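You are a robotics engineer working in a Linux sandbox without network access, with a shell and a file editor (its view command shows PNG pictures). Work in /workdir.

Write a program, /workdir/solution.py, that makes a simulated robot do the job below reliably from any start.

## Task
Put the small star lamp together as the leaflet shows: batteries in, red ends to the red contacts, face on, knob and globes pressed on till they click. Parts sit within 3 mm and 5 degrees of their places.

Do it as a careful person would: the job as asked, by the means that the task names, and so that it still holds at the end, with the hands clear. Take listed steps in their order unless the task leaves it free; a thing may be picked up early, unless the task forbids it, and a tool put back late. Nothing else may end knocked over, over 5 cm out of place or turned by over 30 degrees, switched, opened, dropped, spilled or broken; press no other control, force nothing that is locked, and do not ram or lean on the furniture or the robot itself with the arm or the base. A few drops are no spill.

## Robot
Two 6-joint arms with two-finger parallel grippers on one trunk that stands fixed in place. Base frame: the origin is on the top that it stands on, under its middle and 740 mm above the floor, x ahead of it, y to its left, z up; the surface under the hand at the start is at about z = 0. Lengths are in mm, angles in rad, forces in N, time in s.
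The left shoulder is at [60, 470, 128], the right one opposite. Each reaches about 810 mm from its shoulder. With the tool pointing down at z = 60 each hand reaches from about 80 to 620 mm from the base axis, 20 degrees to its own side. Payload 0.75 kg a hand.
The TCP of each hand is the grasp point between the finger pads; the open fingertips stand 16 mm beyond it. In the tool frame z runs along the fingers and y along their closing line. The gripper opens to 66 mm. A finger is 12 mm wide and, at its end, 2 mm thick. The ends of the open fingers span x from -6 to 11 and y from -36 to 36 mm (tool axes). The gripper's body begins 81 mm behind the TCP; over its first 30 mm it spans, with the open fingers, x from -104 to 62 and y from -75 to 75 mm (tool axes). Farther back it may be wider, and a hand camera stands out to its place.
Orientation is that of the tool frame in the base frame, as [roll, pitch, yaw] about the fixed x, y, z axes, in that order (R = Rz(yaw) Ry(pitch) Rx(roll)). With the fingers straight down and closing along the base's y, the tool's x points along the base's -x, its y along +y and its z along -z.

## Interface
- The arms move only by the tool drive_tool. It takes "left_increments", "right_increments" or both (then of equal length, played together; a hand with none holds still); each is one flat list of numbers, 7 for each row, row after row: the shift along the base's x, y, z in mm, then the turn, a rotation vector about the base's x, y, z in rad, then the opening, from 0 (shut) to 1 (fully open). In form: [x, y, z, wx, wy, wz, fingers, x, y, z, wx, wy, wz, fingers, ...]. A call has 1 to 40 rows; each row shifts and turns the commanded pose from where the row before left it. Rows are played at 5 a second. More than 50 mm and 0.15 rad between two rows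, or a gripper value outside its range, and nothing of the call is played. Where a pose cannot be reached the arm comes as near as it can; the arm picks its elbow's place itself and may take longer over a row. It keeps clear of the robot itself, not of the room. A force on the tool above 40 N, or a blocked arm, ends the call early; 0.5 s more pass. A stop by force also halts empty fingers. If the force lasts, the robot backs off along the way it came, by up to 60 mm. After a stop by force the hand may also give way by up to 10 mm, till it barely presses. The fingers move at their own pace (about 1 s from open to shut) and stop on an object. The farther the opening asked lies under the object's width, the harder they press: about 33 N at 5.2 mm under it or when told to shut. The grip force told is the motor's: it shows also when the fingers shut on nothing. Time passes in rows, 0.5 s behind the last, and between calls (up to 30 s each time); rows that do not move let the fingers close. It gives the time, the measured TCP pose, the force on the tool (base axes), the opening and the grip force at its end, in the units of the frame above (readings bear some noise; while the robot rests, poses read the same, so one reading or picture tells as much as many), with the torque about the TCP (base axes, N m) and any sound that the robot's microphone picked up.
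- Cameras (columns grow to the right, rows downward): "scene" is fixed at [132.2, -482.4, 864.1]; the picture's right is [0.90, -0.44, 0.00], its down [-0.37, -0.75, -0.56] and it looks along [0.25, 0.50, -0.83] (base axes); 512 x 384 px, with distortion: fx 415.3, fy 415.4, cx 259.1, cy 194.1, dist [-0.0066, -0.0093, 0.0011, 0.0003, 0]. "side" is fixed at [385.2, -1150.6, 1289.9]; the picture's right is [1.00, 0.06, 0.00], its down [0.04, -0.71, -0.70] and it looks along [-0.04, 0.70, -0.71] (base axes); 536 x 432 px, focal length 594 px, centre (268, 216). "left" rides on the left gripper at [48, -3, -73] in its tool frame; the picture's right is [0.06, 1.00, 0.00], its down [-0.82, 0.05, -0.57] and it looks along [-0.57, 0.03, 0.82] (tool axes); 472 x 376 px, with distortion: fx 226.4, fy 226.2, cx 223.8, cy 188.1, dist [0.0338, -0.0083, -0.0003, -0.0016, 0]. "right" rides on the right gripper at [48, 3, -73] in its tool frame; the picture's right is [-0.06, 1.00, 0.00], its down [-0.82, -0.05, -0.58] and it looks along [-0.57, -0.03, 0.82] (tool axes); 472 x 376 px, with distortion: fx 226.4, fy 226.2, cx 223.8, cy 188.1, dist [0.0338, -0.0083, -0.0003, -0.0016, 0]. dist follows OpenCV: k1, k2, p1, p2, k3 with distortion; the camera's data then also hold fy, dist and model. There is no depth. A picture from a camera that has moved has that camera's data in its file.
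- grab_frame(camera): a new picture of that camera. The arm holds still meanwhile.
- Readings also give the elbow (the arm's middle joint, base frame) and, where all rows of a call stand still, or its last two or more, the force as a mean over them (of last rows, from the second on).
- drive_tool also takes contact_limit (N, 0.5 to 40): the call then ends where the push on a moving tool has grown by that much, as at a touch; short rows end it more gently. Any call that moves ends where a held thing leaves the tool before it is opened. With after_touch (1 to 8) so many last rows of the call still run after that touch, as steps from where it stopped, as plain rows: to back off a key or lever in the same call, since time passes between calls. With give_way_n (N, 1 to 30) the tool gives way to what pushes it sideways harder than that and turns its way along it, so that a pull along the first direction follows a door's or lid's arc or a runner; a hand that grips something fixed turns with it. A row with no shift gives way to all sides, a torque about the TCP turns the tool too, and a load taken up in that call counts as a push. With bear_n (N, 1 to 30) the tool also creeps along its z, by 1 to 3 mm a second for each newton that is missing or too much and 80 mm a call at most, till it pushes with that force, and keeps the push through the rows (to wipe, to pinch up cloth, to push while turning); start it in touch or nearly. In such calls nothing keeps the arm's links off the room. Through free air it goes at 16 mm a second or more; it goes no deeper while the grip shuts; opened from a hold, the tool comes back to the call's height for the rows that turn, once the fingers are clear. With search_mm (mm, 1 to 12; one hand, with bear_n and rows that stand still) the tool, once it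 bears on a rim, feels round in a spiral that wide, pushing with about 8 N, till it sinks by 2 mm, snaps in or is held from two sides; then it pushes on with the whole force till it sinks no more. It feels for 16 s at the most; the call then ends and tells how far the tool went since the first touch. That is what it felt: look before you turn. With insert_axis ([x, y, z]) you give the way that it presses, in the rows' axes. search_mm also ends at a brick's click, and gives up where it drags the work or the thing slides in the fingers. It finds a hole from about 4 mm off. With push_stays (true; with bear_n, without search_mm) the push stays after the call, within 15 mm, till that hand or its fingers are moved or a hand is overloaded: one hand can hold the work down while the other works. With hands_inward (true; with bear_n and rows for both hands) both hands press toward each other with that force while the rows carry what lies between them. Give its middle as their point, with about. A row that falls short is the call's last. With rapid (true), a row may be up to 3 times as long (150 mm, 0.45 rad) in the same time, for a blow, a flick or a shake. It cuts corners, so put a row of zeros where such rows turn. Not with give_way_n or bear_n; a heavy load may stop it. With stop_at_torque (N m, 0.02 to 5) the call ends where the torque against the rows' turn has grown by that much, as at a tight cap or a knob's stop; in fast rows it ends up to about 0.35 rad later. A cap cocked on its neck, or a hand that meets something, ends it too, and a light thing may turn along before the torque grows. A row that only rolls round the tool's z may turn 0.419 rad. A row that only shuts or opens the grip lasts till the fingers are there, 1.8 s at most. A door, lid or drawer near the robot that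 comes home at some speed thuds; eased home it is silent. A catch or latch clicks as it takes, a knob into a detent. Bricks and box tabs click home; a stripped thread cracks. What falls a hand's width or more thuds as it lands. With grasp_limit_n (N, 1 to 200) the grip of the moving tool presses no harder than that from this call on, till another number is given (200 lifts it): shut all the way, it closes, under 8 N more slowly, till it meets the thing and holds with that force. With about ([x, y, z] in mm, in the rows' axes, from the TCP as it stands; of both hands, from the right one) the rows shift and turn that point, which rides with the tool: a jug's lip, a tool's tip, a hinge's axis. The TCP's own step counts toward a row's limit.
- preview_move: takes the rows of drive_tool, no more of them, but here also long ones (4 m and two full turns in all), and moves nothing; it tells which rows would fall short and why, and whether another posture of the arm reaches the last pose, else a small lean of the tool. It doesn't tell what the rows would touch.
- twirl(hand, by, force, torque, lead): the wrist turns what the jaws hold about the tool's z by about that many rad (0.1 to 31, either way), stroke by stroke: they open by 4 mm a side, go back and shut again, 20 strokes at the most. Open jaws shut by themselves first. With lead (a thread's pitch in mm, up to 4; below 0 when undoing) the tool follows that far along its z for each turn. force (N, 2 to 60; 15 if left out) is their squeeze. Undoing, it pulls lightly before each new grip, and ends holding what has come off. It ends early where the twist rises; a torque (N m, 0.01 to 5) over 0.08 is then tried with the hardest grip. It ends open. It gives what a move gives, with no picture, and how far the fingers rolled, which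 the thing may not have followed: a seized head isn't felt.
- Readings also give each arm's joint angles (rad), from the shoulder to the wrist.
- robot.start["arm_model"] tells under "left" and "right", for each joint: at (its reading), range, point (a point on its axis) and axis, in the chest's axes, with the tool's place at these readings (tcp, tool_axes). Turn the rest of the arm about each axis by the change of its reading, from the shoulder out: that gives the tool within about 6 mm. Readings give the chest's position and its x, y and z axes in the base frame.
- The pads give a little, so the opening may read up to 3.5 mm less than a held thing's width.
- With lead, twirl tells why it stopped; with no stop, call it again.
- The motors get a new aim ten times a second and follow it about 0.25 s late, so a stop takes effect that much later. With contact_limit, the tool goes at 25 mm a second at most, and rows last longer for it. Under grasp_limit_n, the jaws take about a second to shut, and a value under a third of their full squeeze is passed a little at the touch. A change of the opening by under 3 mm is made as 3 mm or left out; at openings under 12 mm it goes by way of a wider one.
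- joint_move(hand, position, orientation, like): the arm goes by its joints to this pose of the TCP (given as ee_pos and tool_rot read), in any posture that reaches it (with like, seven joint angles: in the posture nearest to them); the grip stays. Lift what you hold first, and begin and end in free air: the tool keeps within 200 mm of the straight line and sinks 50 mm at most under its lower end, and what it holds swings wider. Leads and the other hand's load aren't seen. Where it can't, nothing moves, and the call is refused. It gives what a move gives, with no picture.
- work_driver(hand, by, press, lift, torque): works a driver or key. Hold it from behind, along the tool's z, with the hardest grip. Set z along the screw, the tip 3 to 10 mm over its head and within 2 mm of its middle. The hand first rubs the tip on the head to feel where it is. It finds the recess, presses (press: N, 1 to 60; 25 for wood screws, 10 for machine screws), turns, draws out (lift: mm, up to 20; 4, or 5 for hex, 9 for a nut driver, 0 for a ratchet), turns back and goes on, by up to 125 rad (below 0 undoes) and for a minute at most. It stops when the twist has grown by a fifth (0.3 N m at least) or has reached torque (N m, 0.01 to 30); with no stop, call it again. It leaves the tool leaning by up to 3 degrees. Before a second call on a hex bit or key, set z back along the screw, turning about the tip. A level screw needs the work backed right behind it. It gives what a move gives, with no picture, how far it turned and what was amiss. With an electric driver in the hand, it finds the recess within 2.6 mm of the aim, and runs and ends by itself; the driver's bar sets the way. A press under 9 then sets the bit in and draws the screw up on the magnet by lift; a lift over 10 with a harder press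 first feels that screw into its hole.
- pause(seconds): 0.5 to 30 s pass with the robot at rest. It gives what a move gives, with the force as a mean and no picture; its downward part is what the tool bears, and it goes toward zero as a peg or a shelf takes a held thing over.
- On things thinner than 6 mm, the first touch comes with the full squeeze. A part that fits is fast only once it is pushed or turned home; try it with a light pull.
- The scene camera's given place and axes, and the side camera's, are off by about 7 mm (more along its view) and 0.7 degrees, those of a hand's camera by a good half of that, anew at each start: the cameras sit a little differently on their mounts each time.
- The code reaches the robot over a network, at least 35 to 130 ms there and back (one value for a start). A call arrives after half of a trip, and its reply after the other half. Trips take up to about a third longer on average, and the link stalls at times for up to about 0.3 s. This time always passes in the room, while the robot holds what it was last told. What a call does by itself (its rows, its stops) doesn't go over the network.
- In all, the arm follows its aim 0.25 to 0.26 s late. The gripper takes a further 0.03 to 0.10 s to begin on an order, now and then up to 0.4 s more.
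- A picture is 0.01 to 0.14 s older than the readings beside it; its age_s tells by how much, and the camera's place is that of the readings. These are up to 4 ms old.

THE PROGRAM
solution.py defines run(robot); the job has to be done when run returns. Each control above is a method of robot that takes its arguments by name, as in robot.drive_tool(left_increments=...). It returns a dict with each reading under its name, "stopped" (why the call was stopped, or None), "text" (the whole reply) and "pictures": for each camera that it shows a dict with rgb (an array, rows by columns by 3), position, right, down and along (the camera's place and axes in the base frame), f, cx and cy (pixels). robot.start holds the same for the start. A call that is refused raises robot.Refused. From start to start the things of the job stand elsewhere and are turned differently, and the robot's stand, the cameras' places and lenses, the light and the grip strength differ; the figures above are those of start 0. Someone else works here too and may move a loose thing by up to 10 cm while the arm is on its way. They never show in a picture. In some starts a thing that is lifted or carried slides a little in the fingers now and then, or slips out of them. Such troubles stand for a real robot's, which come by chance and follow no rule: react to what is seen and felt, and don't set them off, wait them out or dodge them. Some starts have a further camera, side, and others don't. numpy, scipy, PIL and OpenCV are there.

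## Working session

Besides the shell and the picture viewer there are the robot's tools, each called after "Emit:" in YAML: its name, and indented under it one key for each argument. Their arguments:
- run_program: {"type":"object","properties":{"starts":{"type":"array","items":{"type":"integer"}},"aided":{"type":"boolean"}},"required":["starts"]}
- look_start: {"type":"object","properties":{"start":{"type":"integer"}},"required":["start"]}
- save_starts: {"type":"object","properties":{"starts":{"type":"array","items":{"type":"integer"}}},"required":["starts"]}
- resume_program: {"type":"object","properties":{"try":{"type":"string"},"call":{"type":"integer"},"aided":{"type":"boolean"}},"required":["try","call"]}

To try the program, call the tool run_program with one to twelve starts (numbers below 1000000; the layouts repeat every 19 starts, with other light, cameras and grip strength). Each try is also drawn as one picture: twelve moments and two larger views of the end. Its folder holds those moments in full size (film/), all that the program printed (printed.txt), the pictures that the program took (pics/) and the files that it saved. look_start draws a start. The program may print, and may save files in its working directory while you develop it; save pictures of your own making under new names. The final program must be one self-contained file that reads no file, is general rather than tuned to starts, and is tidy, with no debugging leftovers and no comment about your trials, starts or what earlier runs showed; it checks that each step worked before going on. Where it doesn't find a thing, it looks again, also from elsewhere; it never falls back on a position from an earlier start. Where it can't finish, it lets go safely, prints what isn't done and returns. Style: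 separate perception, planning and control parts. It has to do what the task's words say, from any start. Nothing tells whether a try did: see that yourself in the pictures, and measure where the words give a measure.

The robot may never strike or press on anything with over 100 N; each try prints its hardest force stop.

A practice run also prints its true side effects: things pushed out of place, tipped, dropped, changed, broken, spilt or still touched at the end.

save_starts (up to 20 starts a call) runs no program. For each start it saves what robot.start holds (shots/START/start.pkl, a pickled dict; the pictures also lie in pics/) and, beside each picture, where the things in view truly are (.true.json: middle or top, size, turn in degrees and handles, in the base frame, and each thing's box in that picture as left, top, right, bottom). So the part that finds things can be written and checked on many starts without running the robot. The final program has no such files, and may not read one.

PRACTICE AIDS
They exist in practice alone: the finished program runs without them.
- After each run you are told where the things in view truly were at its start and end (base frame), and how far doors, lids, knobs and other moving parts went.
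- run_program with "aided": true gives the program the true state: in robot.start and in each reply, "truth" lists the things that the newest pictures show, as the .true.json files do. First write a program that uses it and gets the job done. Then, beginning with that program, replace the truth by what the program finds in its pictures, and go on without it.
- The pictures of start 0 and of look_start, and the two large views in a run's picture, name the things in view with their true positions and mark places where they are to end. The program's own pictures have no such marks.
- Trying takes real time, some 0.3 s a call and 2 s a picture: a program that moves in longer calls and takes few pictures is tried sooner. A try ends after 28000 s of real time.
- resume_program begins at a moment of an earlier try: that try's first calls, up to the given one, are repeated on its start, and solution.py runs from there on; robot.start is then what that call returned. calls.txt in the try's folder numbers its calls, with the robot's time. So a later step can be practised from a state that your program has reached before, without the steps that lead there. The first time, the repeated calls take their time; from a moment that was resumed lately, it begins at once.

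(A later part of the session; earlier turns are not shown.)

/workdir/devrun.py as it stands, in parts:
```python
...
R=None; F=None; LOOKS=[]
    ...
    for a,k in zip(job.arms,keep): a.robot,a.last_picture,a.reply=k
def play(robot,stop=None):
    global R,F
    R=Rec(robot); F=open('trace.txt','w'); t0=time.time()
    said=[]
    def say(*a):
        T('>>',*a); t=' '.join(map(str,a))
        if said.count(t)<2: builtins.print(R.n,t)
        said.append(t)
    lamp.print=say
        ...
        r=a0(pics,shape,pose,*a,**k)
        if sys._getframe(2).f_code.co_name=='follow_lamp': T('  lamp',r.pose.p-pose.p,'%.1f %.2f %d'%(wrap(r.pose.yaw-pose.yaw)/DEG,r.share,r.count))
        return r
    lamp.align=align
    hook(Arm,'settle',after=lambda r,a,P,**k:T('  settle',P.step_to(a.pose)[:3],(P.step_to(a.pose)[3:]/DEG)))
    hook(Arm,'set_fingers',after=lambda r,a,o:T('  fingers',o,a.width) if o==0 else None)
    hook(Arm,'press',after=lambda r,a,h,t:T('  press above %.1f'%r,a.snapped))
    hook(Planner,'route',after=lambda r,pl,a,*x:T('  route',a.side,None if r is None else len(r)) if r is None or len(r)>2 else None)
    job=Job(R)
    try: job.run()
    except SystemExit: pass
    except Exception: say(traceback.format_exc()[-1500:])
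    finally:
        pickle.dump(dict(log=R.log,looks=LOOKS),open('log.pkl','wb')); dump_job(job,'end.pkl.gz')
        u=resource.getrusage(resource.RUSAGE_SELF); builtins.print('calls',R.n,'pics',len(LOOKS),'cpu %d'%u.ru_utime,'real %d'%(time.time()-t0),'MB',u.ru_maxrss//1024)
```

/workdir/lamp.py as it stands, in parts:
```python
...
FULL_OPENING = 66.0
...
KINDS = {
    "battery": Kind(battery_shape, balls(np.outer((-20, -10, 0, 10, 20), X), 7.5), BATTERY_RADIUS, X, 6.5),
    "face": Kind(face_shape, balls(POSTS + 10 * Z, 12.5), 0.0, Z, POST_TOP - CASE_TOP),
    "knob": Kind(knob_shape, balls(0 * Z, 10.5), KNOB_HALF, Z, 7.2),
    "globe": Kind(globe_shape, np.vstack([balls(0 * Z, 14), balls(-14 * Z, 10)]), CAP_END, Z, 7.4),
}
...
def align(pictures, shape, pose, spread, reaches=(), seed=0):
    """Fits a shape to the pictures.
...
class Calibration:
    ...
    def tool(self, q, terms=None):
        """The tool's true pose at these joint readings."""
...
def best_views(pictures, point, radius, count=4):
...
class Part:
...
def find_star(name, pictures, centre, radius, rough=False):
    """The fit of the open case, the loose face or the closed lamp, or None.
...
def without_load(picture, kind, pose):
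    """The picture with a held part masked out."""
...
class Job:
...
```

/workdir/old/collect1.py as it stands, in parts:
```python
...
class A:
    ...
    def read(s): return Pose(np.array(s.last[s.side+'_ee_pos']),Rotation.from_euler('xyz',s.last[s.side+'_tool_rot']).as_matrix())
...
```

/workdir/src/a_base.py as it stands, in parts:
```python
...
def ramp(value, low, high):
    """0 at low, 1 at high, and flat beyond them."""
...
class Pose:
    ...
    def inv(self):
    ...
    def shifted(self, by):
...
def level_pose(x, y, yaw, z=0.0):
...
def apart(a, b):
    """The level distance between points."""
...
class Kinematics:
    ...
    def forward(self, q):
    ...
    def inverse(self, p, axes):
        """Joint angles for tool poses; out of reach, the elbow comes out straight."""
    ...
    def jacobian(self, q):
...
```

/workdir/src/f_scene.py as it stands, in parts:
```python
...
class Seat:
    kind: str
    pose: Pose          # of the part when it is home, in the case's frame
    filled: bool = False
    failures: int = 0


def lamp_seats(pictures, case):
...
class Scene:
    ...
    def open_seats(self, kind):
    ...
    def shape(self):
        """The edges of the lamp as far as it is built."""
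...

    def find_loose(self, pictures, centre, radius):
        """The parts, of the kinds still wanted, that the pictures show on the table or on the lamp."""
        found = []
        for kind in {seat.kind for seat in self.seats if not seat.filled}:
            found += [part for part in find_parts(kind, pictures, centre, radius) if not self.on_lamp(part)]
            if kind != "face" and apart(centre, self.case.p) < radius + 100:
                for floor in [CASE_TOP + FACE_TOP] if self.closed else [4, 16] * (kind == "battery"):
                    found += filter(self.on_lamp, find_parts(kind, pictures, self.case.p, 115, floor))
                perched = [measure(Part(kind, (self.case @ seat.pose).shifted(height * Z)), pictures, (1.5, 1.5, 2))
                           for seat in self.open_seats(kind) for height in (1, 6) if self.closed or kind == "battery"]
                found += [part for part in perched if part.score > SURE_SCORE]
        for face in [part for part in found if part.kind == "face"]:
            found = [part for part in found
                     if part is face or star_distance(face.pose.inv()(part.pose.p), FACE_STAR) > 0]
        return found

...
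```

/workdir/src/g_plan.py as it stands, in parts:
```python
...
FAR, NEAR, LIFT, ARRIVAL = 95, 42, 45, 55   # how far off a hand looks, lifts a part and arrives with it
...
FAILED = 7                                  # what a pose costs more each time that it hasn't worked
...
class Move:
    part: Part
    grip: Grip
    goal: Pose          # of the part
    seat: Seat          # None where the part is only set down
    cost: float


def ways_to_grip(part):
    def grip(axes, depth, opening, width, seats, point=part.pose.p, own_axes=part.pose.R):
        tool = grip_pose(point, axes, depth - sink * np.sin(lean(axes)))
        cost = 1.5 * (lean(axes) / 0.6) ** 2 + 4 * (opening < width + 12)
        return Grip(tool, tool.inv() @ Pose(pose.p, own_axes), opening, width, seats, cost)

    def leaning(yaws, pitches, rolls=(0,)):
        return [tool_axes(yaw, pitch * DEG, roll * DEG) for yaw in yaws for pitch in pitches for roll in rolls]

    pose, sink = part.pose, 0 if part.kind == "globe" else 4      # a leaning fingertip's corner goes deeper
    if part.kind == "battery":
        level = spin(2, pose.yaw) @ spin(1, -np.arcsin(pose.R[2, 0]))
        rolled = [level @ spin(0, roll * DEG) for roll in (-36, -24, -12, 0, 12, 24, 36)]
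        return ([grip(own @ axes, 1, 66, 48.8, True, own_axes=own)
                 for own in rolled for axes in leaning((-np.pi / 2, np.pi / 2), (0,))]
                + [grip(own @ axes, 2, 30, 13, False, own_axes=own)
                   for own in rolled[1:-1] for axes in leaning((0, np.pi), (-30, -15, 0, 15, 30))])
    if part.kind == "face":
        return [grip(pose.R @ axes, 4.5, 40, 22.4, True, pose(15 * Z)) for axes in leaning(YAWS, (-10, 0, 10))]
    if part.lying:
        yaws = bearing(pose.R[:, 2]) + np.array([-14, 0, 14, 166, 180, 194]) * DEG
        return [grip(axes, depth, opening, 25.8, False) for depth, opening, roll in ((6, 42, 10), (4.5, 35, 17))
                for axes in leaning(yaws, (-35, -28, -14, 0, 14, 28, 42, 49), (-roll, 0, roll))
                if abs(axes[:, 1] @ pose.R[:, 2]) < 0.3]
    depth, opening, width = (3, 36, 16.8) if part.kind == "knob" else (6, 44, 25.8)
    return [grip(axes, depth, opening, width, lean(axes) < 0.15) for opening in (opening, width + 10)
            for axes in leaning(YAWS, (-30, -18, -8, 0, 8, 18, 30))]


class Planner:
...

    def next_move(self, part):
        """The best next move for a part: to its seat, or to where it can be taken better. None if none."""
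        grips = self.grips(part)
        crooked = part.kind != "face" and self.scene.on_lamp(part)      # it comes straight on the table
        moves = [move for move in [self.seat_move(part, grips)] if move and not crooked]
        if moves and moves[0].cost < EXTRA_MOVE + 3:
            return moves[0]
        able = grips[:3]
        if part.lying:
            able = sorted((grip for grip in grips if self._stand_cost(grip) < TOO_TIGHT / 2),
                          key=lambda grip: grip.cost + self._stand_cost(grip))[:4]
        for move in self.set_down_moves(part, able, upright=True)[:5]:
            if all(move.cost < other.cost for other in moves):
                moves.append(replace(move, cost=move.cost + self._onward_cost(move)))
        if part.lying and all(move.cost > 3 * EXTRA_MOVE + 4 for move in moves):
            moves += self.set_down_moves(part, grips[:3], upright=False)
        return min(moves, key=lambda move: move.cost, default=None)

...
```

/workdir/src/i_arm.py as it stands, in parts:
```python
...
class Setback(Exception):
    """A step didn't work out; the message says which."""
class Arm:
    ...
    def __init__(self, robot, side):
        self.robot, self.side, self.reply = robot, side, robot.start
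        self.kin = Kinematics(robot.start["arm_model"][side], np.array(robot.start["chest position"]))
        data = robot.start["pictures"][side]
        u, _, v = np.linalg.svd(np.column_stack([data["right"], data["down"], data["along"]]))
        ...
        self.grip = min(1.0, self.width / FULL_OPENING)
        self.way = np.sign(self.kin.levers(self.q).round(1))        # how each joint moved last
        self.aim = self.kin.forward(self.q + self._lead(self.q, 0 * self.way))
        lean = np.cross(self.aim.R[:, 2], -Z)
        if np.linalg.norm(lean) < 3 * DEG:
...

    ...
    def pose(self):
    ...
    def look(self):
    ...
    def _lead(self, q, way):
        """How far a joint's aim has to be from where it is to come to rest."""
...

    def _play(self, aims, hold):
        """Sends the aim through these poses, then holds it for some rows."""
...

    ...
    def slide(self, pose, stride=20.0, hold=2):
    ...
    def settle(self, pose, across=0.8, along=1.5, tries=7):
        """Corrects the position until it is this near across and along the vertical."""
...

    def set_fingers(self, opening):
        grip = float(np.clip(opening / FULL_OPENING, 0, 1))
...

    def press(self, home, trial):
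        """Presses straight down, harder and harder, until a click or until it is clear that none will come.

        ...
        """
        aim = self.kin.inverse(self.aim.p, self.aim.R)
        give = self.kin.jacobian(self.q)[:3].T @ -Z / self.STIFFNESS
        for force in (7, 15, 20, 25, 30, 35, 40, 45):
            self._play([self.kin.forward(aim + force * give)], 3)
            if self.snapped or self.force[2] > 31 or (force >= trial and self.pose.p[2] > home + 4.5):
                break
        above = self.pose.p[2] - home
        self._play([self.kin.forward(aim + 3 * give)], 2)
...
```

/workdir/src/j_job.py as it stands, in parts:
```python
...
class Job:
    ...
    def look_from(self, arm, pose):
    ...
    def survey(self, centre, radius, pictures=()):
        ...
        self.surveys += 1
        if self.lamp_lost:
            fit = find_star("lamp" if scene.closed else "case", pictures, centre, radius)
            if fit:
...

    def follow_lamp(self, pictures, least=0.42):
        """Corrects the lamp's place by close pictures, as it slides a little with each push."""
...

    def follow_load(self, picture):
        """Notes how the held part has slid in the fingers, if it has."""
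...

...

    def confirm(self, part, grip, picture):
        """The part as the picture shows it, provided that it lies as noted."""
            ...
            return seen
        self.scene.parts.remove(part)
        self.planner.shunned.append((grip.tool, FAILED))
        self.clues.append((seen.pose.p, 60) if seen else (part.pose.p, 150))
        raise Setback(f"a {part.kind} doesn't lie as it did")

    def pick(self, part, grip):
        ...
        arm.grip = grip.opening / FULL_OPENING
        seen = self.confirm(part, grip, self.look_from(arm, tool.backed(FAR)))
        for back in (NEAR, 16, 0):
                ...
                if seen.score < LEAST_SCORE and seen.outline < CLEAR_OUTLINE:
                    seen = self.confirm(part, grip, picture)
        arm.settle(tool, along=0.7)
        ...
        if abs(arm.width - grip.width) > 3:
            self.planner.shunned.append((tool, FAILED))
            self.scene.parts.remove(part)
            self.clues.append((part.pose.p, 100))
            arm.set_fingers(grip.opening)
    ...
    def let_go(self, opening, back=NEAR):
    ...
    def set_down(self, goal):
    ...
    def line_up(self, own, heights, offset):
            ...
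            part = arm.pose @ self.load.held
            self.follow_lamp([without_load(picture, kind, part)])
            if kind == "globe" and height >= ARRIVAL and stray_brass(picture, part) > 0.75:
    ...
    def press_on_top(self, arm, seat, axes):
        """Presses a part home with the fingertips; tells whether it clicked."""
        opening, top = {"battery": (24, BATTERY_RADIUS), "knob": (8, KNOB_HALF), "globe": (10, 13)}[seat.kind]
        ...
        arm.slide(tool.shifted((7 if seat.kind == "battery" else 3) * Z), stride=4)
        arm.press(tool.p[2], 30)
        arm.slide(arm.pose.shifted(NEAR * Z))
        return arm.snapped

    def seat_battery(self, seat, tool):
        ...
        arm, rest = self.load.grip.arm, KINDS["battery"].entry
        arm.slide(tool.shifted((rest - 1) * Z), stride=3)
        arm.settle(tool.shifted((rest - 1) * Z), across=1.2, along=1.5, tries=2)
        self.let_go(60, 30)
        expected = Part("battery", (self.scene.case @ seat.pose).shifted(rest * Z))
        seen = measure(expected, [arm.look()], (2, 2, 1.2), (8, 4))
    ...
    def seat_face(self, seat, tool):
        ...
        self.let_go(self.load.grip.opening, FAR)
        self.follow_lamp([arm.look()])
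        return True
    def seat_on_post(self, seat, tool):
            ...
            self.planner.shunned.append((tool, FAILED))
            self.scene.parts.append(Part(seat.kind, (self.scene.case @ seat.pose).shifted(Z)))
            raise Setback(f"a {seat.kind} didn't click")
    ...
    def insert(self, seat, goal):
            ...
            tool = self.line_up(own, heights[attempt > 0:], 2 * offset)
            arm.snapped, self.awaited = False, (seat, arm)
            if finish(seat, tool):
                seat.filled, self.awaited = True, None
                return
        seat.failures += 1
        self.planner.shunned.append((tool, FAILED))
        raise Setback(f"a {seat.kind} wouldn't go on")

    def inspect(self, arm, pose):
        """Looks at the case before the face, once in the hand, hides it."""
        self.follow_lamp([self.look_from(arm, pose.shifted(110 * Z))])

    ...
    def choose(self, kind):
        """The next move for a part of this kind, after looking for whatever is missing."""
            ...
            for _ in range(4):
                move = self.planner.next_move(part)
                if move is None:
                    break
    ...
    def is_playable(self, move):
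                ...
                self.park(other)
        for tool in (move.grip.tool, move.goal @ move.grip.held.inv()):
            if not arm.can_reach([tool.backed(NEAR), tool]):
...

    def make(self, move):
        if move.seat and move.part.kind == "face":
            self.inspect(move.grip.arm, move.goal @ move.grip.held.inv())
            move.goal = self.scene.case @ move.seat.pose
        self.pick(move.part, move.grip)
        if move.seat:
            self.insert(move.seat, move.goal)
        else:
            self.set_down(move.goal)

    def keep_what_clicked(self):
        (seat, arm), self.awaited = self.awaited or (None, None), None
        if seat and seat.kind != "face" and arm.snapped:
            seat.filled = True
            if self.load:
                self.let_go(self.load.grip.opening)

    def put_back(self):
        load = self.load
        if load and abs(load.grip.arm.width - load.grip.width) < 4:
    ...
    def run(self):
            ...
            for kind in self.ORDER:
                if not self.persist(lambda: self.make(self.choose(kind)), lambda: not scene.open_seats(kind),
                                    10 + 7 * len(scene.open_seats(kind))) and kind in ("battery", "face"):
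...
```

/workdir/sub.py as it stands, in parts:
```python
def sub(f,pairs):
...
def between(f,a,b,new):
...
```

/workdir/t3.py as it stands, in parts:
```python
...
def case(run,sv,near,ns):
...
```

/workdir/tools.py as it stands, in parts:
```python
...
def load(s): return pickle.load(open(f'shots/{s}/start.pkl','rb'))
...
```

```bash
cd /workdir; sed -n 140,230p src/b_shapes.py; cat src/c_vision.py
```

```text
def card_shape(eye):
    corners = CARD_HALF * [[1, 1, 1], [-1, 1, 1], [-1, -1, 1], [1, -1, 1]]
    return segments(corners, np.roll(corners, -1, 0), 12)


def card_distance(points):
    return (np.abs(points) - CARD_HALF)[..., :2].max(-1)


def hidden_by(shape, spheres):
    """The shape without what lies behind these spheres, given as rows of centre and radius."""
    def rest(eye):
        edges = shape(eye)
        sight, inward = unit(eye - edges[0])[:, None], spheres[:, :3] - edges[0][:, None]
        behind = (np.linalg.norm(np.cross(inward, sight), axis=-1) < spheres[:, 3] + 1) & (
            np.sum(inward * sight, -1) > -spheres[:, 3])
        return kept(edges, ~behind.any(1))
    return rest


def drum_edges(eye, radius, low, high, count=16):
    """The outline and the near end's rim of a cylinder about the z axis."""
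    parts = [flanks(eye, np.zeros(3), radius, low, high, max(2, int((high - low) / 4)))]
    for z, outward in ((low, -1), (high, 1)):
        rim = circles(z * Z, radius, count)
        parts.append(kept(rim, (facing(eye, rim) > 0) | ((eye[2] - z) * outward > 0)))
    return joined(*parts)


def knob_shape(eye):
    return drum_edges(eye, KNOB_RADIUS, -KNOB_HALF, KNOB_HALF, 20)


def battery_shape(eye):
    lay = spin(1, np.pi / 2)
    band = circles(BATTERY_BAND * Z, BATTERY_RADIUS, 16)
    edges = joined(drum_edges(eye @ lay, BATTERY_RADIUS, -BATTERY_HALF, BATTERY_HALF),
                   kept(band, facing(eye @ lay, band) > 0.2))
    return edges[0] @ lay.T, edges[1] @ lay.T


def ball_shape(eye, count=28):
    sight, ratio = unit(eye), BALL_RADIUS / np.linalg.norm(eye)
    across = unit(np.cross(sight, [0.6, 0.48, 0.64]))
    frame = np.array([across, np.cross(sight, across), sight])
    points, tangents = circles(BALL_RADIUS * ratio * Z, BALL_RADIUS * np.sqrt(1 - ratio ** 2), count)
    return points @ frame, tangents @ frame


def globe_shape(eye):
    neck = -np.sqrt(BALL_RADIUS ** 2 - CAP_RADIUS ** 2)
    ball, cap = ball_shape(eye), drum_edges(eye, CAP_RADIUS, -CAP_END, neck - 0.5, 20)
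    to_cap = unit(cap[0] - eye)
    nearest = eye + to_cap * np.minimum(-to_cap @ eye, np.linalg.norm(cap[0] - eye, axis=1))[:, None]
    lines = ball[0][:, None] + unit(eye - ball[0])[:, None] * np.arange(0, 25, 2)[:, None]
    in_cap = (np.hypot(lines[..., 0], lines[..., 1]) < CAP_RADIUS) & (np.abs(lines[..., 2] + 15) < 5.5)
    return joined(kept(ball, ~in_cap.any(1)), kept(cap, np.linalg.norm(nearest, axis=1) > BALL_RADIUS + 0.1))


def finger_corners(opening):
    one = FINGER - (FULL_OPENING - opening) / 2 * Y
    return one, one * [1, -1, 1]


def finger_shape(eye):
    return joined(*[segments(corners[a], corners[b], count) for corners in finger_corners(FULL_OPENING)
                    for a, b, count in ((0, 1, 5), (1, 2, 14), (0, 3, 12))])


@dataclass(frozen=True)
class Kind:
    shape: object
    balls: np.ndarray       # rows of centre and radius that fill its bulk
    rest: float             # its origin's height when it stands on something
    axis: np.ndarray        # it looks the same when turned about this, if it is round
    entry: float            # how far over its seat it first touches it


def balls(centres, radius):
    return np.array([[*centre, radius] for centre in np.atleast_2d(centres)])


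KINDS = {
    "battery": Kind(battery_shape, balls(np.outer((-20, -10, 0, 10, 20), X), 7.5), BATTERY_RADIUS, X, 6.5),
    "face": Kind(face_shape, balls(POSTS + 10 * Z, 12.5), 0.0, Z, POST_TOP - CASE_TOP),
    "knob": Kind(knob_shape, balls(0 * Z, 10.5), KNOB_HALF, Z, 7.2),
    "globe": Kind(globe_shape, np.vstack([balls(0 * Z, 14), balls(-14 * Z, 10)]), CAP_END, Z, 7.4),
}


# ======================================================================
# Perception: pictures, and laying a shape over them
# ======================================================================

def sample(image, pixels):
    """The image's values at an array of pixels of any shape."""
    flat = np.asarray(pixels, np.float32).reshape(-1, 2)
    padded = np.zeros((len(flat) // 1024 + 1, 1024, 2), np.float32)
    padded.reshape(-1, 2)[:len(flat)] = flat
    values = cv2.remap(image, padded, None, cv2.INTER_LINEAR).reshape((-1,) + image.shape[2:])
    return values[:len(flat)].reshape(np.shape(pixels)[:-1] + image.shape[2:])


class Picture:
    """A picture with its lens, its camera's pose and a mask of what isn't blocked."""

    def __init__(self, data, pose, joints=None):
        self.data, self.pose, self.joints = data, pose, joints
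        self.rgb = np.asarray(data["rgb"], np.uint8)
        self.light = cv2.GaussianBlur((self.rgb / np.float32(255)) ** 2.4, (0, 0), 0.6)
        self.focal = np.array([data["f"], data.get("fy", data["f"])])
        self.centre = np.array([data["cx"], data["cy"]]) - 0.5
        self.dist = np.array(data.get("dist", np.zeros(5)))
        self.free = np.pad(np.full(np.subtract(self.rgb.shape[:2], 6), 255, np.uint8), 3)
        self.glare = cv2.erode(np.uint8(self.light.min(-1) > 0.8), np.ones((3, 3)))
        self.paint = None       # see Palette

    def hues(self):
        """Red and blue against green, and the brightness, all as logarithms."""
        logs = np.log(cv2.GaussianBlur(np.float32(self.rgb), (0, 0), 0.7) + 8)
        return np.dstack([logs[..., 0] - logs[..., 1], logs[..., 2] - logs[..., 1], logs.mean(-1)])

    def paint_at(self, pixels):
        return sample(self.paint, pixels) / np.float32(127) - 1

    def moved(self, pose):
        """The same picture, as if its camera were elsewhere."""
        other = copy.copy(self)
        other.pose = pose
        return other

    def project(self, points):
        local = (points - self.pose.p) @ self.pose.R
        depth = np.maximum(local[..., 2], 1)
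        x, y = local[..., 0] / depth, local[..., 1] / depth
        k1, k2, p1, p2, k3 = self.dist
        r2 = np.minimum(x * x + y * y, 3)
        gain = 1 + r2 * (k1 + r2 * (k2 + r2 * k3))
        bent = np.stack([x * gain + 2 * p1 * x * y + p2 * (r2 + 2 * x * x),
                         y * gain + 2 * p2 * x * y + p1 * (r2 + 2 * y * y)], -1)
        return np.where(local[..., 2:] > 1, np.clip(bent * self.focal + self.centre, -5e3, 5e3), -5e3)

    def open_at(self, pixels):
        return sample(self.free, pixels) > 252

    def sees(self, points):
        return self.open_at(self.project(points))

    def block(self, pixels, margin):
        hull = cv2.convexHull(np.round(pixels).astype(np.int32))
        cv2.fillConvexPoly(self.free, hull, 0)
        cv2.polylines(self.free, [hull], True, 0, 2 * margin)

    def block_fingers(self, tool, opening, margin):
        for corners in finger_corners(opening):
            near, far, far_root, near_root = self.project(tool(corners))
            self.block([near, far, far + 4 * (far_root - far), near + 6 * (near_root - near)], margin)


@dataclass
class Fit:
    pose: Pose
    weight: np.ndarray      # information on a nudge in the thing's own frame, in 1 / pixel^2
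    share: float            # of the edge points in view, those found in their places
    strength: float         # the same, with each point counted by how distinct its edge is
    count: int


def moved_by(pose, step):
    """The pose after a small step in its own frame."""
    return pose @ Pose(step[:3], turn(step[3:]))


def edge_profiles(pictures, shape, pose, offsets):
    """Edge strength across each edge point in view, and the pixels it moves by a step of the pose."""
    strengths, motions = [np.zeros((0, len(offsets)))], [np.zeros((0, 6))]
    for picture in pictures:
        edges = shape(pose.inv()(picture.pose.p))
        pixels = picture.project(pose(edges[0]))
        shown = picture.open_at(pixels)
        if offsets[-1] < 3:
            shown &= sample(picture.glare, pixels) == 0
        (points, tangents), pixels = kept(edges, shown), pixels[shown]
        along = unit(picture.project(pose(points + 0.1 * tangents)) - pixels)
        across = along[:, ::-1] * [1, -1]
        spots = pixels[:, None] + across[:, None] * offsets[:, None]
        before, after = (sum(sample(picture.light, spots + (side * across + k * along)[:, None])
                             for k in (-0.8, 0, 0.8)) / 3 for side in (-0.5, 0.5))
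        level = ndimage.uniform_filter1d((before + after).mean(-1) / 2, int(5 / (offsets[1] - offsets[0])), axis=1)
        if offsets[-1] < 3:
            level = level.mean(1, keepdims=True)
        strengths.append(np.linalg.norm(after - before, axis=-1) / (3 * level + 0.04) * picture.open_at(spots))
        slope = np.stack([np.sum((picture.project(pose(points + 0.01 * e)) - pixels) * across, 1) / 0.01
                          for e in np.eye(3)], 1)
        motions.append(np.hstack([slope, np.cross(points, slope)]))
    return np.vstack(strengths), np.vstack(motions)


def search_shape(pictures, shape, pose, spread, reaches, seed=0):
    """Coarse stage: a random search for the pose whose edges gather the most strength."""
    rng, prior = np.random.default_rng(seed), np.diag(1 / np.square(spread))
    gone = np.zeros(6)
    for reach in reaches:
        offsets = np.arange(-reach - 4, reach + 4.1, 0.5)
        strength, motion = edge_profiles(pictures, shape, pose, offsets)
        if len(motion) < 8:
            break
        strength = strength / (strength + 0.08)
        strength -= 0.7 * ndimage.uniform_filter1d(strength, 15, axis=1)
        mean = np.zeros(6)
        scatter = np.linalg.inv(prior + motion.T @ motion / len(motion) / (reach / 3) ** 2)
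        for _ in range(7):
            width = max(0.5, np.sqrt(np.sum(motion @ scatter * motion) / len(motion)) / 3.5)
            smooth = ndimage.gaussian_filter1d(strength, 2 * width, axis=1)
            steps = mean + rng.standard_normal((500, 6)) @ np.linalg.cholesky(scatter).T
            cells = np.clip(np.round(2 * (steps @ motion.T - offsets[0])).astype(int), 0, len(offsets) - 1)
            score = smooth[np.arange(len(motion)), cells].sum(1) - 0.1 * np.square((steps + gone) / spread).sum(1)
            best = steps[np.argsort(-score)[:40]]
            mean, scatter = best.mean(0), 0.75 * np.cov(best.T) + 0.25 * scatter
        pose, gone = moved_by(pose, mean), gone + mean
    return pose, gone


def align(pictures, shape, pose, spread, reaches=(), seed=0):
    """Fits a shape to the pictures.

    spread is how far the pose may be off along and about its own axes; reaches are the pixel
    ranges of the coarse passes that are needed to get within a pixel or two.
    """
    spread = np.asarray(spread, float)
    pose, gone = search_shape(pictures, shape, pose, spread, reaches, seed)
    prior = np.diag(1 / np.square(spread))
    for reach in (2.0, 1.5, 1.2):
        offsets = np.arange(-reach - 0.5, reach + 0.6, 0.25)
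        strength, motion = edge_profiles(pictures, shape, pose, offsets)
        if len(motion) < 8:
            return Fit(pose, np.zeros((6, 6)), 0.0, 0.0, 0)
        left, middle, right = strength[:, :-2], strength[:, 1:-1], strength[:, 2:]
        peaks = (middle >= left) & (middle > right) & (middle > 0.03)
        at = np.arange(len(motion)), np.argmax(peaks * middle * np.exp(-(offsets[1:-1] / reach) ** 2), 1)
        bend = np.minimum(left[at] - 2 * middle[at] + right[at], -1e-9)
        found = np.where(peaks[at], offsets[1:-1][at[1]] + 0.125 * (left[at] - right[at]) / bend, 0)
        step = np.zeros(6)
        for _ in range(5):
            miss = motion @ step - found
            trust = peaks[at] / (1 + (miss / 0.5) ** 2)
            weight = motion.T @ (motion * trust[:, None])
            step = np.linalg.solve(weight + prior, motion.T @ (trust * found) - prior @ gone)
        pose, gone = moved_by(pose, step), gone + step
    met = peaks[at] & (np.abs(miss) < 0.7)
    return Fit(pose, weight, met.mean(), np.mean(met * middle[at] / (middle[at] + 0.08)), len(miss))
```

```bash
cd /workdir; cp -r src src_bak_019; cat sub.py; cat > ed1.py <<'E'
from sub import *
sub('i_arm.py',[
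("""        self.aim = self.kin.forward(self.q + self._lead(self.q, 0 * self.way))
        lean =""","""        self.aim = self._resting_aim()
        lean ="""),
("""    def _play(self, aims, hold):""",'''    def _resting_aim(self):
        """The aim that keeps the hand where it is, without pressing on anything."""
        return self.kin.forward(self.q + self._lead(self.q, 0 * self.way))

    def _play(self, aims, hold):'''),
("""                self.aim = self.kin.forward(self.q + self._lead(self.q, 0 * self.way))
                raise""","""                self.aim = self._resting_aim()
                raise"""),
("""    def set_fingers(self, opening):""",'''    def ease(self):
        self._play([self._resting_aim()], 2)

    def set_fingers(self, opening):'''),
("""        aim = self.kin.inverse(self.aim.p, self.aim.R)
        give = self.kin.jacobian(self.q)[:3].T @ -Z / self.STIFFNESS
        for force in (7, 15, 20, 25, 30, 35, 40, 45):
            self._play([self.kin.forward(aim + force * give)], 3)
            if self.snapped or self.force[2] > 31 or (force >= trial and self.pose.p[2] > home + 4.5):
                break
""","""        aim, start, jacobian = self.kin.inverse(self.aim.p, self.aim.R), self.pose.p, self.kin.jacobian(self.q)
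        give = jacobian[:3].T @ -Z / self.STIFFNESS
        for force in (5, 10, 15, 20, 25, 30, 35, 40, 45):
            self._play([self.kin.forward(aim + force * give)], 3)
            creep = (self.pose.p - start) * [1, 1, 0]
            if self.snapped or self.force[2] > 31 or (force >= trial and self.pose.p[2] > home + 4.5):
                break
            if np.linalg.norm(creep) > 5:
                break
            aim = aim - np.linalg.solve(jacobian, np.r_[creep, 0, 0, 0]) * ramp(np.linalg.norm(creep), 1, 2.5)
"""),
])
sub('f_scene.py',[
("""    failures: int = 0
""","""    failures: int = 0
    presses: int = 0    # from above, on the part that was laid on it last
"""),
("""    def find_loose(self""",'''    def seat_under(self, part):
        """The open seat that a part lies on, the right way round, or None."""
        axis = KINDS[part.kind].axis
        for seat in self.open_seats(part.kind):
            home = self.case @ seat.pose
            if (apart(part.pose.p, home.p) < 5 and abs(part.pose.p[2] - home.p[2] - 4) < 8
                    and (part.pose.R @ axis) @ (home.R @ axis) > 0.96):
                return seat
        return None

    def follow_lamp(self, pictures):
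        """Corrects the lamp's place, as it slides a little with each push; tells whether it may still be there."""
        fit = max((align(pictures, self.shape(), self.case, [3, 3, 0.3, 0.002, 0.002, 0.02], reaches)
                   for reaches in ((4,), (12, 6))), key=lambda fit: fit.share)
        if fit.count > 40 and fit.share > 0.42:
            self.case = level_pose(*fit.pose.p[:2], fit.pose.yaw)
        return fit.count <= 40 or fit.share > 0.42

    def find_loose(self'''),
])
sub('g_plan.py',[
("""    pose, sink = part.pose, 0 if part.kind == "globe" else 4      # a leaning fingertip's corner goes deeper
""","""    pose, sink = part.pose, {"globe": 0, "battery": 1.5}.get(part.kind, 4)      # a leaning fingertip goes deeper
"""),
("""    seat: Seat          # None where the part is only set down
    cost: float
""","""    seat: Seat          # None where the part is only set down
    cost: float
    press_only: bool = False        # where it lies on its seat already
"""),
("""    def next_move(self, part):
        \"\"\"The best next move for a part: to its seat, or to where it can be taken better. None if none.\"\"\"
        grips = self.grips(part)
""","""    def press_move(self, part):
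        \"\"\"The move that presses a part home where it lies on its seat, unless that has been tried enough.\"\"\"
        seat = self.scene.seat_under(part)
        if seat is None or seat.presses >= {"battery": 2, "face": 0}.get(part.kind, 1):
            return None
        goal = self.scene.case @ seat.pose
        grips = [grip for grip in self.grips(Part(part.kind, goal.shifted(8 * Z)), part)
                 if grip.seats and lean(grip.tool.R) < 0.15]
        return Move(part, grips[0], goal, seat, grips[0].cost, press_only=True) if grips else None

    def next_move(self, part):
        \"\"\"The best next move for a part: to its seat, or to where it can be taken better. None if none.\"\"\"
        grips = self.grips(part)
"""),
])
between('j_job.py','    def follow_lamp(self','    def follow_load','''    def follow_lamp(self, picture):
        if not self.scene.follow_lamp([picture]):
            self.lamp_lost = True
            raise Setback("the lamp isn't where it was")

''')
sub('j_job.py',[
("""        if self.lamp_lost:
            fit = find_star(""","""        if self.surveys > 1 and apart(centre, scene.case.p) < radius:
            self.lamp_lost |= not scene.follow_lamp(best_views(pictures, scene.case.p, 100, 3))
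        if self.lamp_lost:
            fit = find_star("""),
("self.follow_lamp([without_load(picture, kind, part)])","self.follow_lamp(without_load(picture, kind, part))"),
("self.follow_lamp([arm.look()])","self.follow_lamp(arm.look())"),
("self.follow_lamp([self.look_from(arm, pose.shifted(110 * Z))])","self.follow_lamp(self.look_from(arm, pose.shifted(110 * Z)))"),
("""    def confirm(self, part, grip, picture):""","""    def confirm(self, part, picture):"""),
("""        self.planner.shunned.append((grip.tool, FAILED))
        self.clues.append((seen""","""        self.clues.append((seen"""),
("self.confirm(part, grip, self.look_from","self.confirm(part, self.look_from"),
("self.confirm(part, grip, picture)","self.confirm(part, picture)"),
("""            self.planner.shunned.append((tool, FAILED))
            self.scene.parts.remove(part)
""","""            self.scene.parts.remove(part)
"""),
("""            self.planner.shunned.append((tool, FAILED))
            self.scene.parts.append(Part(seat""","""            self.scene.parts.append(Part(seat"""),
("""        seat.failures += 1
        self.planner.shunned.append((tool, FAILED))
""","""        seat.failures += 1
"""),
("""tells whether it clicked.""","""tells whether it went in."""),
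("""        arm.press(tool.p[2], 30)
        arm.slide(arm.pose.shifted(NEAR * Z))
        return arm.snapped
""","""        seat.presses += 1
        above = arm.press(tool.p[2], 30)
        arm.slide(arm.pose.shifted(NEAR * Z))
        return arm.snapped or (seat.kind == "battery" and above < 1.5)

    def press_again(self, move):
        arm, seat = move.grip.arm, move.seat
        self.scene.parts.remove(move.part)
        self.clues.append((move.goal.p, 110))
        self.follow_lamp(self.look_from(arm, move.grip.tool.shifted(NEAR * Z)))
        arm.snapped, self.awaited = False, (seat, arm)
        if not self.press_on_top(arm, seat, move.grip.tool.R):
            raise Setback(f"a {seat.kind} didn't click")
        seat.filled, self.awaited = True, None
        self.clues.pop()
"""),
("""        arm.slide(tool.shifted((rest - 1) * Z), stride=3)
        arm.settle(tool.shifted((rest - 1) * Z), across=1.2, along=1.5, tries=2)
        self.let_go(60, 30)
""","""        laid = tool.shifted((rest - 1) * Z)
        arm.slide(laid, stride=3)
        arm.settle(laid, across=1.2, along=1.5, tries=2)
        if arm.pose.p[2] > laid.p[2] + 3 and apart(arm.pose.p, laid.p) > 1.2:      # it has met the holder's end
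            return False
        arm.ease()
        self.let_go(60, 30)
"""),
("""            arm.snapped, self.awaited = False, (seat, arm)
            if finish""","""            arm.snapped, seat.presses, self.awaited = False, 0, (seat, arm)
            if finish"""),
("""                move = self.planner.next_move(part)
""","""                move = self.planner.press_move(part) or self.planner.next_move(part)
"""),
])
between('j_job.py','    def make(self','    def keep_what','''    def make(self, move):
        if move.press_only:
            return self.press_again(move)
        if move.seat and move.part.kind == "face":
            self.inspect(move.grip.arm, move.goal @ move.grip.held.inv())
            move.goal = self.scene.case @ move.seat.pose
        self.pick(move.part, move.grip)
        return self.insert(move.seat, move.goal) if move.seat else self.set_down(move.goal)

    def advance(self, kind):
        """Makes the next move; the poses of one that fails are less welcome from then on."""
        move = self.choose(kind)
        try:
            self.make(move)
        except Setback:
            self.planner.shunned += [(tool, FAILED) for tool in move.tools]
            raise

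''')
sub('j_job.py',[
("lambda: self.make(self.choose(kind))","lambda: self.advance(kind)"),
("for tool in (move.grip.tool, move.goal @ move.grip.held.inv()):","for tool in move.tools:"),
("self.inspect(move.grip.arm, move.goal @ move.grip.held.inv())","self.inspect(move.grip.arm, move.tools[1])"),
])
sub('g_plan.py',[
("""    press_only: bool = False        # where it lies on its seat already
""","""    press_only: bool = False        # where it lies on its seat already

    @property
    def tools(self):
        \"\"\"The tool's poses at the move's two ends.\"\"\"
        return self.grip.tool, self.goal @ self.grip.held.inv()
""")])
E
python3 ed1.py; python3 build.py; cat solution.py; grep -n "def jacobian" -A14 src/a_base.py; sed -n 286,296p runs/019_start36/calls.txt; tail -5 runs/019_start36/calls.txt
```

```text
def sub(f,pairs):
    f='/workdir/src/'+f; s=open(f).read()
    for a,b in pairs:
        assert s.count(a)==1,(f,a[:60],s.count(a)); s=s.replace(a,b)
    open(f,'w').write(s)
def between(f,a,b,new):
    f='/workdir/src/'+f; s=open(f).read(); i=s.index(a); j=s.index(b,i) if b else len(s); open(f,'w').write(s[:i]+new+s[j:])
import sys; sys.path.insert(0,'/workdir')
import devrun
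def run(robot): devrun.play(robot)
166:    def jacobian(self, q):
167-        here = self.forward(q)
168-        return np.stack([here.step_to(self.forward(q + 1e-5 * e)) / 1e-5 for e in np.eye(6)], 1)
169-
170-    def levers(self, q):
171-        """How hard the arm's weight pulls on each joint, in arbitrary units near 1."""
172-        q = np.asarray(q, float)
173-        elbow, wrist, tcp, axes = self.links(q)
174-        out = heading(q[..., 0])
175-        hand = (tcp - wrist) / 2
176-        reach = lambda a, b: np.sum((a - b) * out, -1)
177-        forearm = spin(2, q[..., 0]) @ spin(1, q[..., 1] + q[..., 2])
178-        pitch_axis = (forearm @ spin(2, q[..., 3]))[..., 1]
179-        about = lambda axis: np.sum(np.cross(hand, -Z) * axis, -1) / 100
180-        at_elbow = (1.25 * reach(wrist, elbow) + 0.9 * reach(hand, 0)) / 400
286 521.4 s drive_tool
287 523.0 s drive_tool
288 524.4 s drive_tool
289 525.8 s drive_tool
290 526.7 s drive_tool
291 528.1 s drive_tool
292 533.8 s drive_tool
293 533.8 s grab_frame
294 535.8 s drive_tool
295 538.1 s drive_tool
296 538.2 s grab_frame
464 884.4 s drive_tool
465 885.8 s drive_tool
466 887.2 s drive_tool
467 888.6 s drive_tool
468 892.0 s drive_tool
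```

```bash
cd /workdir; python3 - <<'E'
s=open('devrun.py').read()
s=s.replace("def play(robot,stop=None):","def play(robot,stop=None,saved=None,tweak=None):")
s=s.replace("""    job=Job(R)
    try: job.run()""","""    job=Job(R)
    if saved:
        import gzip; job=pickle.load(gzip.open(saved))
        for a in job.arms:
            a.robot=R; a.reply=R.start; a.aim=a._resting_aim(); a.grip=min(1.0,a.width/FULL_OPENING); a.look()
    try:
        if tweak: tweak(job)
        job.run()""")
open('devrun.py','w').write(s)
E
cat > solution.py <<'E'
import sys; sys.path.insert(0,'/workdir')
import devrun, numpy as np
def tweak(job):
    job.scene.parts=[p for p in job.scene.parts if p.kind!='battery']; job.clues=[(job.scene.case.p,190)]; job.load=None; job.awaited=None
    job.planner.shunned=[]; job.ORDER=('battery',)
def run(robot): devrun.play(robot,saved='/workdir/runs/019_start36/survey4.pkl.gz',tweak=tweak)
E
```

```text
(no output)
```

Emit:
resume_program:
  try: "019_start36"
  call: 292

```text
start 36: the program crashed; ended at 534 s after 0 calls; force stops 1, the hardest at 40 N; side effects: none; picture: runs/020_start36/film.png
truly, at the start (base frame, mm): star face plate middle [319.0, 353.0, 10.0], turned -60.0 degrees; battery middle [514.0, -144.0, 7.0], turned -107.0 degrees; battery middle [571.0, -136.0, 7.0], turned -177.0 degrees; lamp globe middle [328.0, -208.0, 13.0], turned 65.0 degrees; lamp globe middle [279.0, -134.0, 13.0], turned 160.0 degrees; lamp globe middle [74.0, -100.0, 13.0], turned 74.0 degrees; lamp globe middle [80.0, -194.0, 13.0], turned 132.0 degrees; lamp globe middle [158.0, -217.0, 13.0], turned -177.0 degrees; lamp globe middle [341.0, -105.0, 13.0], turned -133.0 degrees; dimmer knob middle [513.0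, -266.0, 7.0], turned 7.0 degrees; poppy seeds tin middle [388.0, -285.0, 43.0], turned -107.0 degrees; cinnamon tin middle [308.0, -285.0, 43.0], turned -124.0 degrees; star lamp case middle [315.0, 70.0, 29.0], turned -90.0 degrees; battery card middle [425.0, -155.0, 6.0], turned -90.0 degrees; cloves tin middle [228.0, -285.0, 43.0], turned -56.0 degrees; thyme tin middle [388.0, -365.0, 43.0], turned -73.0 degrees
truly, at the end (base frame, mm): star face plate middle [319.0, 353.0, 10.0], turned -60.0 degrees; battery middle [324.0, 67.0, 17.0], turned -90.0 degrees; battery middle [283.0, 67.0, 24.0], turned -90.0 degrees; lamp globe middle [328.0, -208.0, 13.0], turned 65.0 degrees; lamp globe middle [279.0, -134.0, 13.0], turned 160.0 degrees; lamp globe middle [74.0, -100.0, 13.0], turned 74.0 degrees; lamp globe middle [80.0, -194.0, 13.0], turned 132.0 degrees; lamp globe middle [158.0, -217.0, 13.0], turned -177.0 degrees; lamp globe middle [341.0, -105.0, 13.0], turned -133.0 degrees; dimmer knob middle [513.0, -266.0, 7.0], turned 7.0 degrees; mace tin middle [308.0, -365.0, 43.0], turned -90.0 degrees; thyme tin middle [388.0, -365.0, 43.0], turned -73.0 degrees; paprika tin middle [228.0, -365.0, 43.0], turned -107.0 degrees; leaflet middle [629.0, 115.0, 133.0], turned -90.0 degrees; short divider middle [395.0, -514.0, 27.0], turned -90.0 degrees; cinnamon tin middle [308.0, -285.0, 43.0], turned -124.0 degrees
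Traceback (most recent call last):
  File "solution.py", line 6, in run
    def run(robot): devrun.play(robot,saved='/workdir/runs/019_start36/survey4.pkl.gz',tweak=tweak)
                    ~~~~~~~~~~~^^^^^^^^^^^^^^^^^^^^^^^^^^^^^^^^^^^^^^^^^^^^^^^^^^^^^^^^^^^^^^^^^^^^
  File "/workdir/devrun.py", line 71, in play
    job=Job(R)
  File "/workdir/runs/020_start36/lamp.py", line 1825, in __init__
    self.arms = [Arm(robot, side) for side in ("right", "left")]
                 ~~~^^^^^^^^^^^^^
  File "/workdir/runs/020_start36/lamp.py", line 1644, in __init__
    data = robot.start["pictures"][side]
           ~~~~~~~~~~~~~~~~~~~~~~~^^^^^^
KeyError: 'right'
```

```bash
cd /workdir; sed -i 's/^    job=Job(R)$/    job=None if saved else Job(R)/' devrun.py
```

```text
(no output)
```

Emit:
resume_program:
  try: "019_start36"
  call: 292

```text
start 36: the program ran to its end; ended at 605 s after 32 calls; force stops 0; side effects: none; picture: runs/021_start36/film.png
truly, at the start (base frame, mm): star face plate middle [319.0, 353.0, 10.0], turned -60.0 degrees; battery middle [514.0, -144.0, 7.0], turned -107.0 degrees; battery middle [571.0, -136.0, 7.0], turned -177.0 degrees; lamp globe middle [328.0, -208.0, 13.0], turned 65.0 degrees; lamp globe middle [279.0, -134.0, 13.0], turned 160.0 degrees; lamp globe middle [74.0, -100.0, 13.0], turned 74.0 degrees; lamp globe middle [80.0, -194.0, 13.0], turned 132.0 degrees; lamp globe middle [158.0, -217.0, 13.0], turned -177.0 degrees; lamp globe middle [341.0, -105.0, 13.0], turned -133.0 degrees; dimmer knob middle [513.0, -266.0, 7.0], turned 7.0 degrees; poppy seeds tin middle [388.0, -285.0, 43.0], turned -107.0 degrees; cinnamon tin middle [308.0, -285.0, 43.0], turned -124.0 degrees; star lamp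 case middle [315.0, 70.0, 29.0], turned -90.0 degrees; battery card middle [425.0, -155.0, 6.0], turned -90.0 degrees; cloves tin middle [228.0, -285.0, 43.0], turned -56.0 degrees; thyme tin middle [388.0, -365.0, 43.0], turned -73.0 degrees
truly, at the end (base frame, mm): star face plate middle [319.0, 353.0, 10.0], turned -60.0 degrees; battery middle [324.0, 67.0, 17.0], turned -90.0 degrees; battery middle [282.0, 67.0, 18.0], turned -90.0 degrees; lamp globe middle [328.0, -208.0, 13.0], turned 65.0 degrees; lamp globe middle [279.0, -134.0, 13.0], turned 160.0 degrees; lamp globe middle [74.0, -100.0, 13.0], turned 74.0 degrees; lamp globe middle [80.0, -194.0, 13.0], turned 132.0 degrees; lamp globe middle [158.0, -217.0, 13.0], turned -177.0 degrees; lamp globe middle [341.0, -105.0, 13.0], turned -133.0 degrees; dimmer knob middle [513.0, -266.0, 7.0], turned 7.0 degrees; mace tin middle [308.0, -365.0, 43.0], turned -90.0 degrees; thyme tin middle [388.0, -365.0, 43.0], turned -73.0 degrees; paprika tin middle [228.0, -365.0, 43.0], turned -107.0 degrees; short divider middle [395.0, -514.0, 27.0], turned -90.0 degrees; cinnamon tin middle [308.0, -285.0, 43.0], turned -124.0 degrees; short divider middle [433.0, -514.0, 27.0], turned -90.0 degrees
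32 not done: face, knob, globe, globe, globe, globe, globe, globe
calls 32 pics 9 cpu 12 real 38 MB 179
```

```bash
cd /workdir; cut -c1-300 runs/021_start36/trace.txt; python3 u1.py 021_start36 14 32; sed -i 's/survey4.pkl/end.pkl/' solution.py
```

```text
15   lamp [ 0.5 -2.6  0.2] 0.2 0.80 836
15   lamp [ 0.5 -2.6  0.2] 0.2 0.81 836
15 survey [302.3  68.2   0. ] 190 f(307,344,-1.0 0.59) g(330,-211,13.9 L 0.58) g(81,-194,13.9 L 0.58) g(157,-215,13.9 L 0.55) g(279,-132,13.9 L 0.37) k(512,-267,7.0 0.30) g(338,-104,13.9 L 0.28) g(76,-103,13.9 L 0.46) b(281,67,23.7 0.41) b(284,65,11.6 0.29)
18 MOVE b(281,67,23.7 0.41) left 0/0 o66 c0.1 -> SEAT [281.8  65.5  17. ] 0/0 c0.1
20   lamp [ 0.1 -0.  -0. ] -0.0 0.81 165
20   lamp [ 0.1 -0.  -0. ] -0.0 0.82 165
24   settle [-0.4  0.3 -0.7] [ 0.1  0.2 -0.3]
27   ! drive_tool None snap 
28   press above 2.1 True
32 >> not done: face, knob, globe, globe, globe, globe, globe, globe
14 drive r 6 [-70.6  68.8   0.3] g1.00 | t566.0 [290.6  24.1 214. ] F [-3.7 -9.4 -3.7] w 65.8 0.0  
16 drive r 29 [  36.8 -454.3   25.3] g1.00 | t581.7 [ 329.3 -430.6  243.2] F [3.8 1.1 2. ] w 65.8 0.1  
19 drive l 15 [ -42.1 -381.9 -160.4] g0.91 | t585.5 [283.4  67.   86.9] F [-3.3  6.3 -1. ] w 59.8 0.2  
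21 drive l 3 [0. 0. 0.] g0.36 | t587.4 [283.6  66.7  87.1] F [-3.1  5.7 -0.5] w 24.1 0.0  
22 drive l 4 [ -0.6   1.7 -37.6] g0.36 | t588.8 [289.3  66.2  55.1] F [ 1.1 -0.8  2. ] w 24.1 0.1  
23 drive l 4 [-4.1 -0.3 -1.6] g0.36 | t590.2 [286.9  66.4  54.3] F [ 1.1 -1.   2. ] w 24.1 0.2  
24 drive l 4 [-0.5 -1.1 -0.5] g0.36 | t591.6 [285.   65.8  52.7] F [0.3 0.7 1.4] w 24.1 0.1  
25 drive l 4 [ 0.4 -0.3 -5.3] g0.36 | t593.0 [286.1  64.9  50.3] F [ 0.8 -0.7  3.3] w 23.8 0.0  
26 drive l 4 [-2.2  2.  -5.9] g0.36 | t594.4 [285.3  65.   47.7] F [ 1.6 -2.2  5.7] w 24.1 0.1  
27 drive l 4 [-2.3  2.1 -5.8] g0.36 | t595.8 [283.9  66.1  42.5] F [ 1.8 -2.4  6.1] w 24.1 0.4 snap 
28 drive l 3 [ 3.2 -2.9  8.2] g0.36 | t597.0 [283.   67.7  42.6] F [-0.8  2.8  1.7] w 24.1 0.0  
29 drive l 5 [ 2.6 -3.5 58.1] g0.36 | t598.5 [283.3  67.4  88. ] F [ 0.5  0.7 -3.3] w 24.1 0.0  
30 drive r 3 [0. 0. 0.] g1.00 | t599.7 [ 328.3 -431.3  242.7] F [2.  0.6 0.4] w 65.8 0.1  
31 drive l 3 [0. 0. 0.] g1.00 | t601.5 [283.4  66.1  90.3] F [ 0.5  0.1 -2.4] w 66.1 0.0  
32 drive l 16 [ 45.8 384.9 150.9] g1.00 | t605.4 [329.3 433.3 251.1] F [ 4.2 -1.3  2.3] w 66.1 0.0  
```

Emit:
resume_program:
  try: "019_start36"
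  call: 468

```text
start 36: the program ran to its end; ended at 950 s after 28 calls; force stops 0; side effects: none; picture: runs/022_start36/film.png
truly, at the start (base frame, mm): star face plate middle [319.0, 353.0, 10.0], turned -60.0 degrees; battery middle [514.0, -144.0, 7.0], turned -107.0 degrees; battery middle [571.0, -136.0, 7.0], turned -177.0 degrees; lamp globe middle [328.0, -208.0, 13.0], turned 65.0 degrees; lamp globe middle [279.0, -134.0, 13.0], turned 160.0 degrees; lamp globe middle [74.0, -100.0, 13.0], turned 74.0 degrees; lamp globe middle [80.0, -194.0, 13.0], turned 132.0 degrees; lamp globe middle [158.0, -217.0, 13.0], turned -177.0 degrees; lamp globe middle [341.0, -105.0, 13.0], turned -133.0 degrees; dimmer knob middle [513.0, -266.0, 7.0], turned 7.0 degrees; poppy seeds tin middle [388.0, -285.0, 43.0], turned -107.0 degrees; cinnamon tin middle [308.0, -285.0, 43.0], turned -124.0 degrees; star lamp case middle [315.0, 70.0, 29.0], turned -90.0 degrees; battery card middle [425.0, -155.0, 6.0], turned -90.0 degrees; cloves tin middle [228.0, -285.0, 43.0], turned -56.0 degrees; thyme tin middle [388.0, -365.0, 43.0], turned -73.0 degrees
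truly, at the end (base frame, mm): star face plate middle [319.0, 353.0, 10.0], turned -60.0 degrees; battery middle [320.0, 66.0, 17.0], turned -108.0 degrees; battery middle [279.0, 79.0, 17.0], turned -107.0 degrees; lamp globe middle [328.0, -208.0, 13.0], turned 65.0 degrees; lamp globe middle [279.0, -134.0, 13.0], turned 160.0 degrees; lamp globe middle [74.0, -100.0, 13.0], turned 74.0 degrees; lamp globe middle [80.0, -194.0, 13.0], turned 132.0 degrees; lamp globe middle [158.0, -217.0, 13.0], turned -177.0 degrees; lamp globe middle [341.0, -105.0, 13.0], turned -133.0 degrees; dimmer knob middle [513.0, -266.0, 7.0], turned 7.0 degrees; mace tin middle [308.0, -365.0, 43.0], turned -90.0 degrees; thyme tin middle [388.0, -365.0, 43.0], turned -73.0 degrees; paprika tin middle [228.0, -365.0, 43.0], turned -107.0 degrees; short divider middle [395.0, -514.0, 27.0], turned -90.0 degrees; cinnamon tin middle [308.0, -285.0, 43.0], turned -124.0 degrees; salt mill head middle [323.0, 555.0, 20.0], turned 90.0 degrees
28 not done: face, knob, globe, globe, globe, globe, globe, globe
calls 28 pics 9 cpu 11 real 37 MB 181
```

```bash
cd /workdir; cut -c1-400 runs/022_start36/trace.txt; python3 u1.py 022_start36 14 28
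```

```text
14   lamp [-3.9  4.7  0. ] -2.5 0.22 818
14   lamp [-4.   4.7  0. ] -2.7 0.22 817
14 survey [302.8  65.9   0. ] 190 g(81,-194,13.9 L 0.63) f(307,345,-0.7 0.61) g(330,-210,13.9 L 0.57) g(157,-215,13.9 L 0.51) g(76,-103,13.9 L 0.43) g(279,-132,13.9 L 0.33) k(514,-267,7.0 0.31) g(338,-104,13.9 L 0.44) b(279,78,19.4 0.37)
16 MOVE b(279,78,19.4 0.37) left -17/0 o66 c0.1 -> SEAT [279.   77.1  17. ] -17/0 c0.1
18   lamp [0.1 0.2 0.2] 0.1 0.87 157
18   lamp [0.1 0.2 0.2] 0.1 0.86 157
20   settle [-0.2  0.2  0.5] [ 0.2  0.1 -0.3]
23   ! drive_tool None snap 
24   press above 1.1 True
28 >> not done: face, knob, globe, globe, globe, globe, globe, globe
17 drive l 30 [ -82.3  -14.9 -141. ] g1.00 | t933.0 [280.   77.7  80.8] F [ 1.2 -0.8  2.2] w 66.1 0.0  
19 drive l 3 [0. 0. 0.] g0.36 | t934.9 [278.9  77.6  79.2] F [ 0.7 -0.6  1.9] w 24.5 0.1  
20 drive l 4 [  6.   -0.5 -26.1] g0.36 | t936.3 [282.2  76.5  53.9] F [-0. -1.  2.] w 24.5 0.0  
21 drive l 4 [-0.1 -0.5 -6.6] g0.36 | t937.7 [283.6  76.6  47.6] F [ 0.7 -1.3  2.1] w 24.5 0.0  
22 drive l 4 [-2.1  1.9 -5.7] g0.36 | t939.1 [283.1  77.5  44.8] F [ 1.  -1.7  5. ] w 24.5 0.5  
23 drive l 4 [-2.2  1.9 -5.6] g0.36 | t940.5 [281.7  77.3  41.5] F [ 1.5 -2.2  6. ] w 24.5 0.5 snap 
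24 drive l 3 [ 3.  -2.7  7.9] g0.36 | t941.7 [281.9  79.   41.3] F [-0.4 -0.8  2.2] w 24.5 0.6  
25 drive l 5 [ 2.6 -2.1 58. ] g0.36 | t943.2 [281.7  80.5  85.7] F [-0.6  0.4 -3.2] w 24.5 0.0  
26 drive r 3 [0. 0. 0.] g1.00 | t944.4 [ 329.1 -429.2  244.3] F [ 0.5 -0.1  0. ] w 65.8 0.1  
27 drive l 3 [0. 0. 0.] g1.00 | t946.2 [283.7  79.4  88. ] F [ 0.9 -1.9 -2.2] w 65.8 0.0  
28 drive l 15 [ 40.1 370.5 143. ] g1.00 | t949.9 [327.3 431.8 242.1] F [ 4.3 -1.1  2.4] w 65.8 0.1  
```

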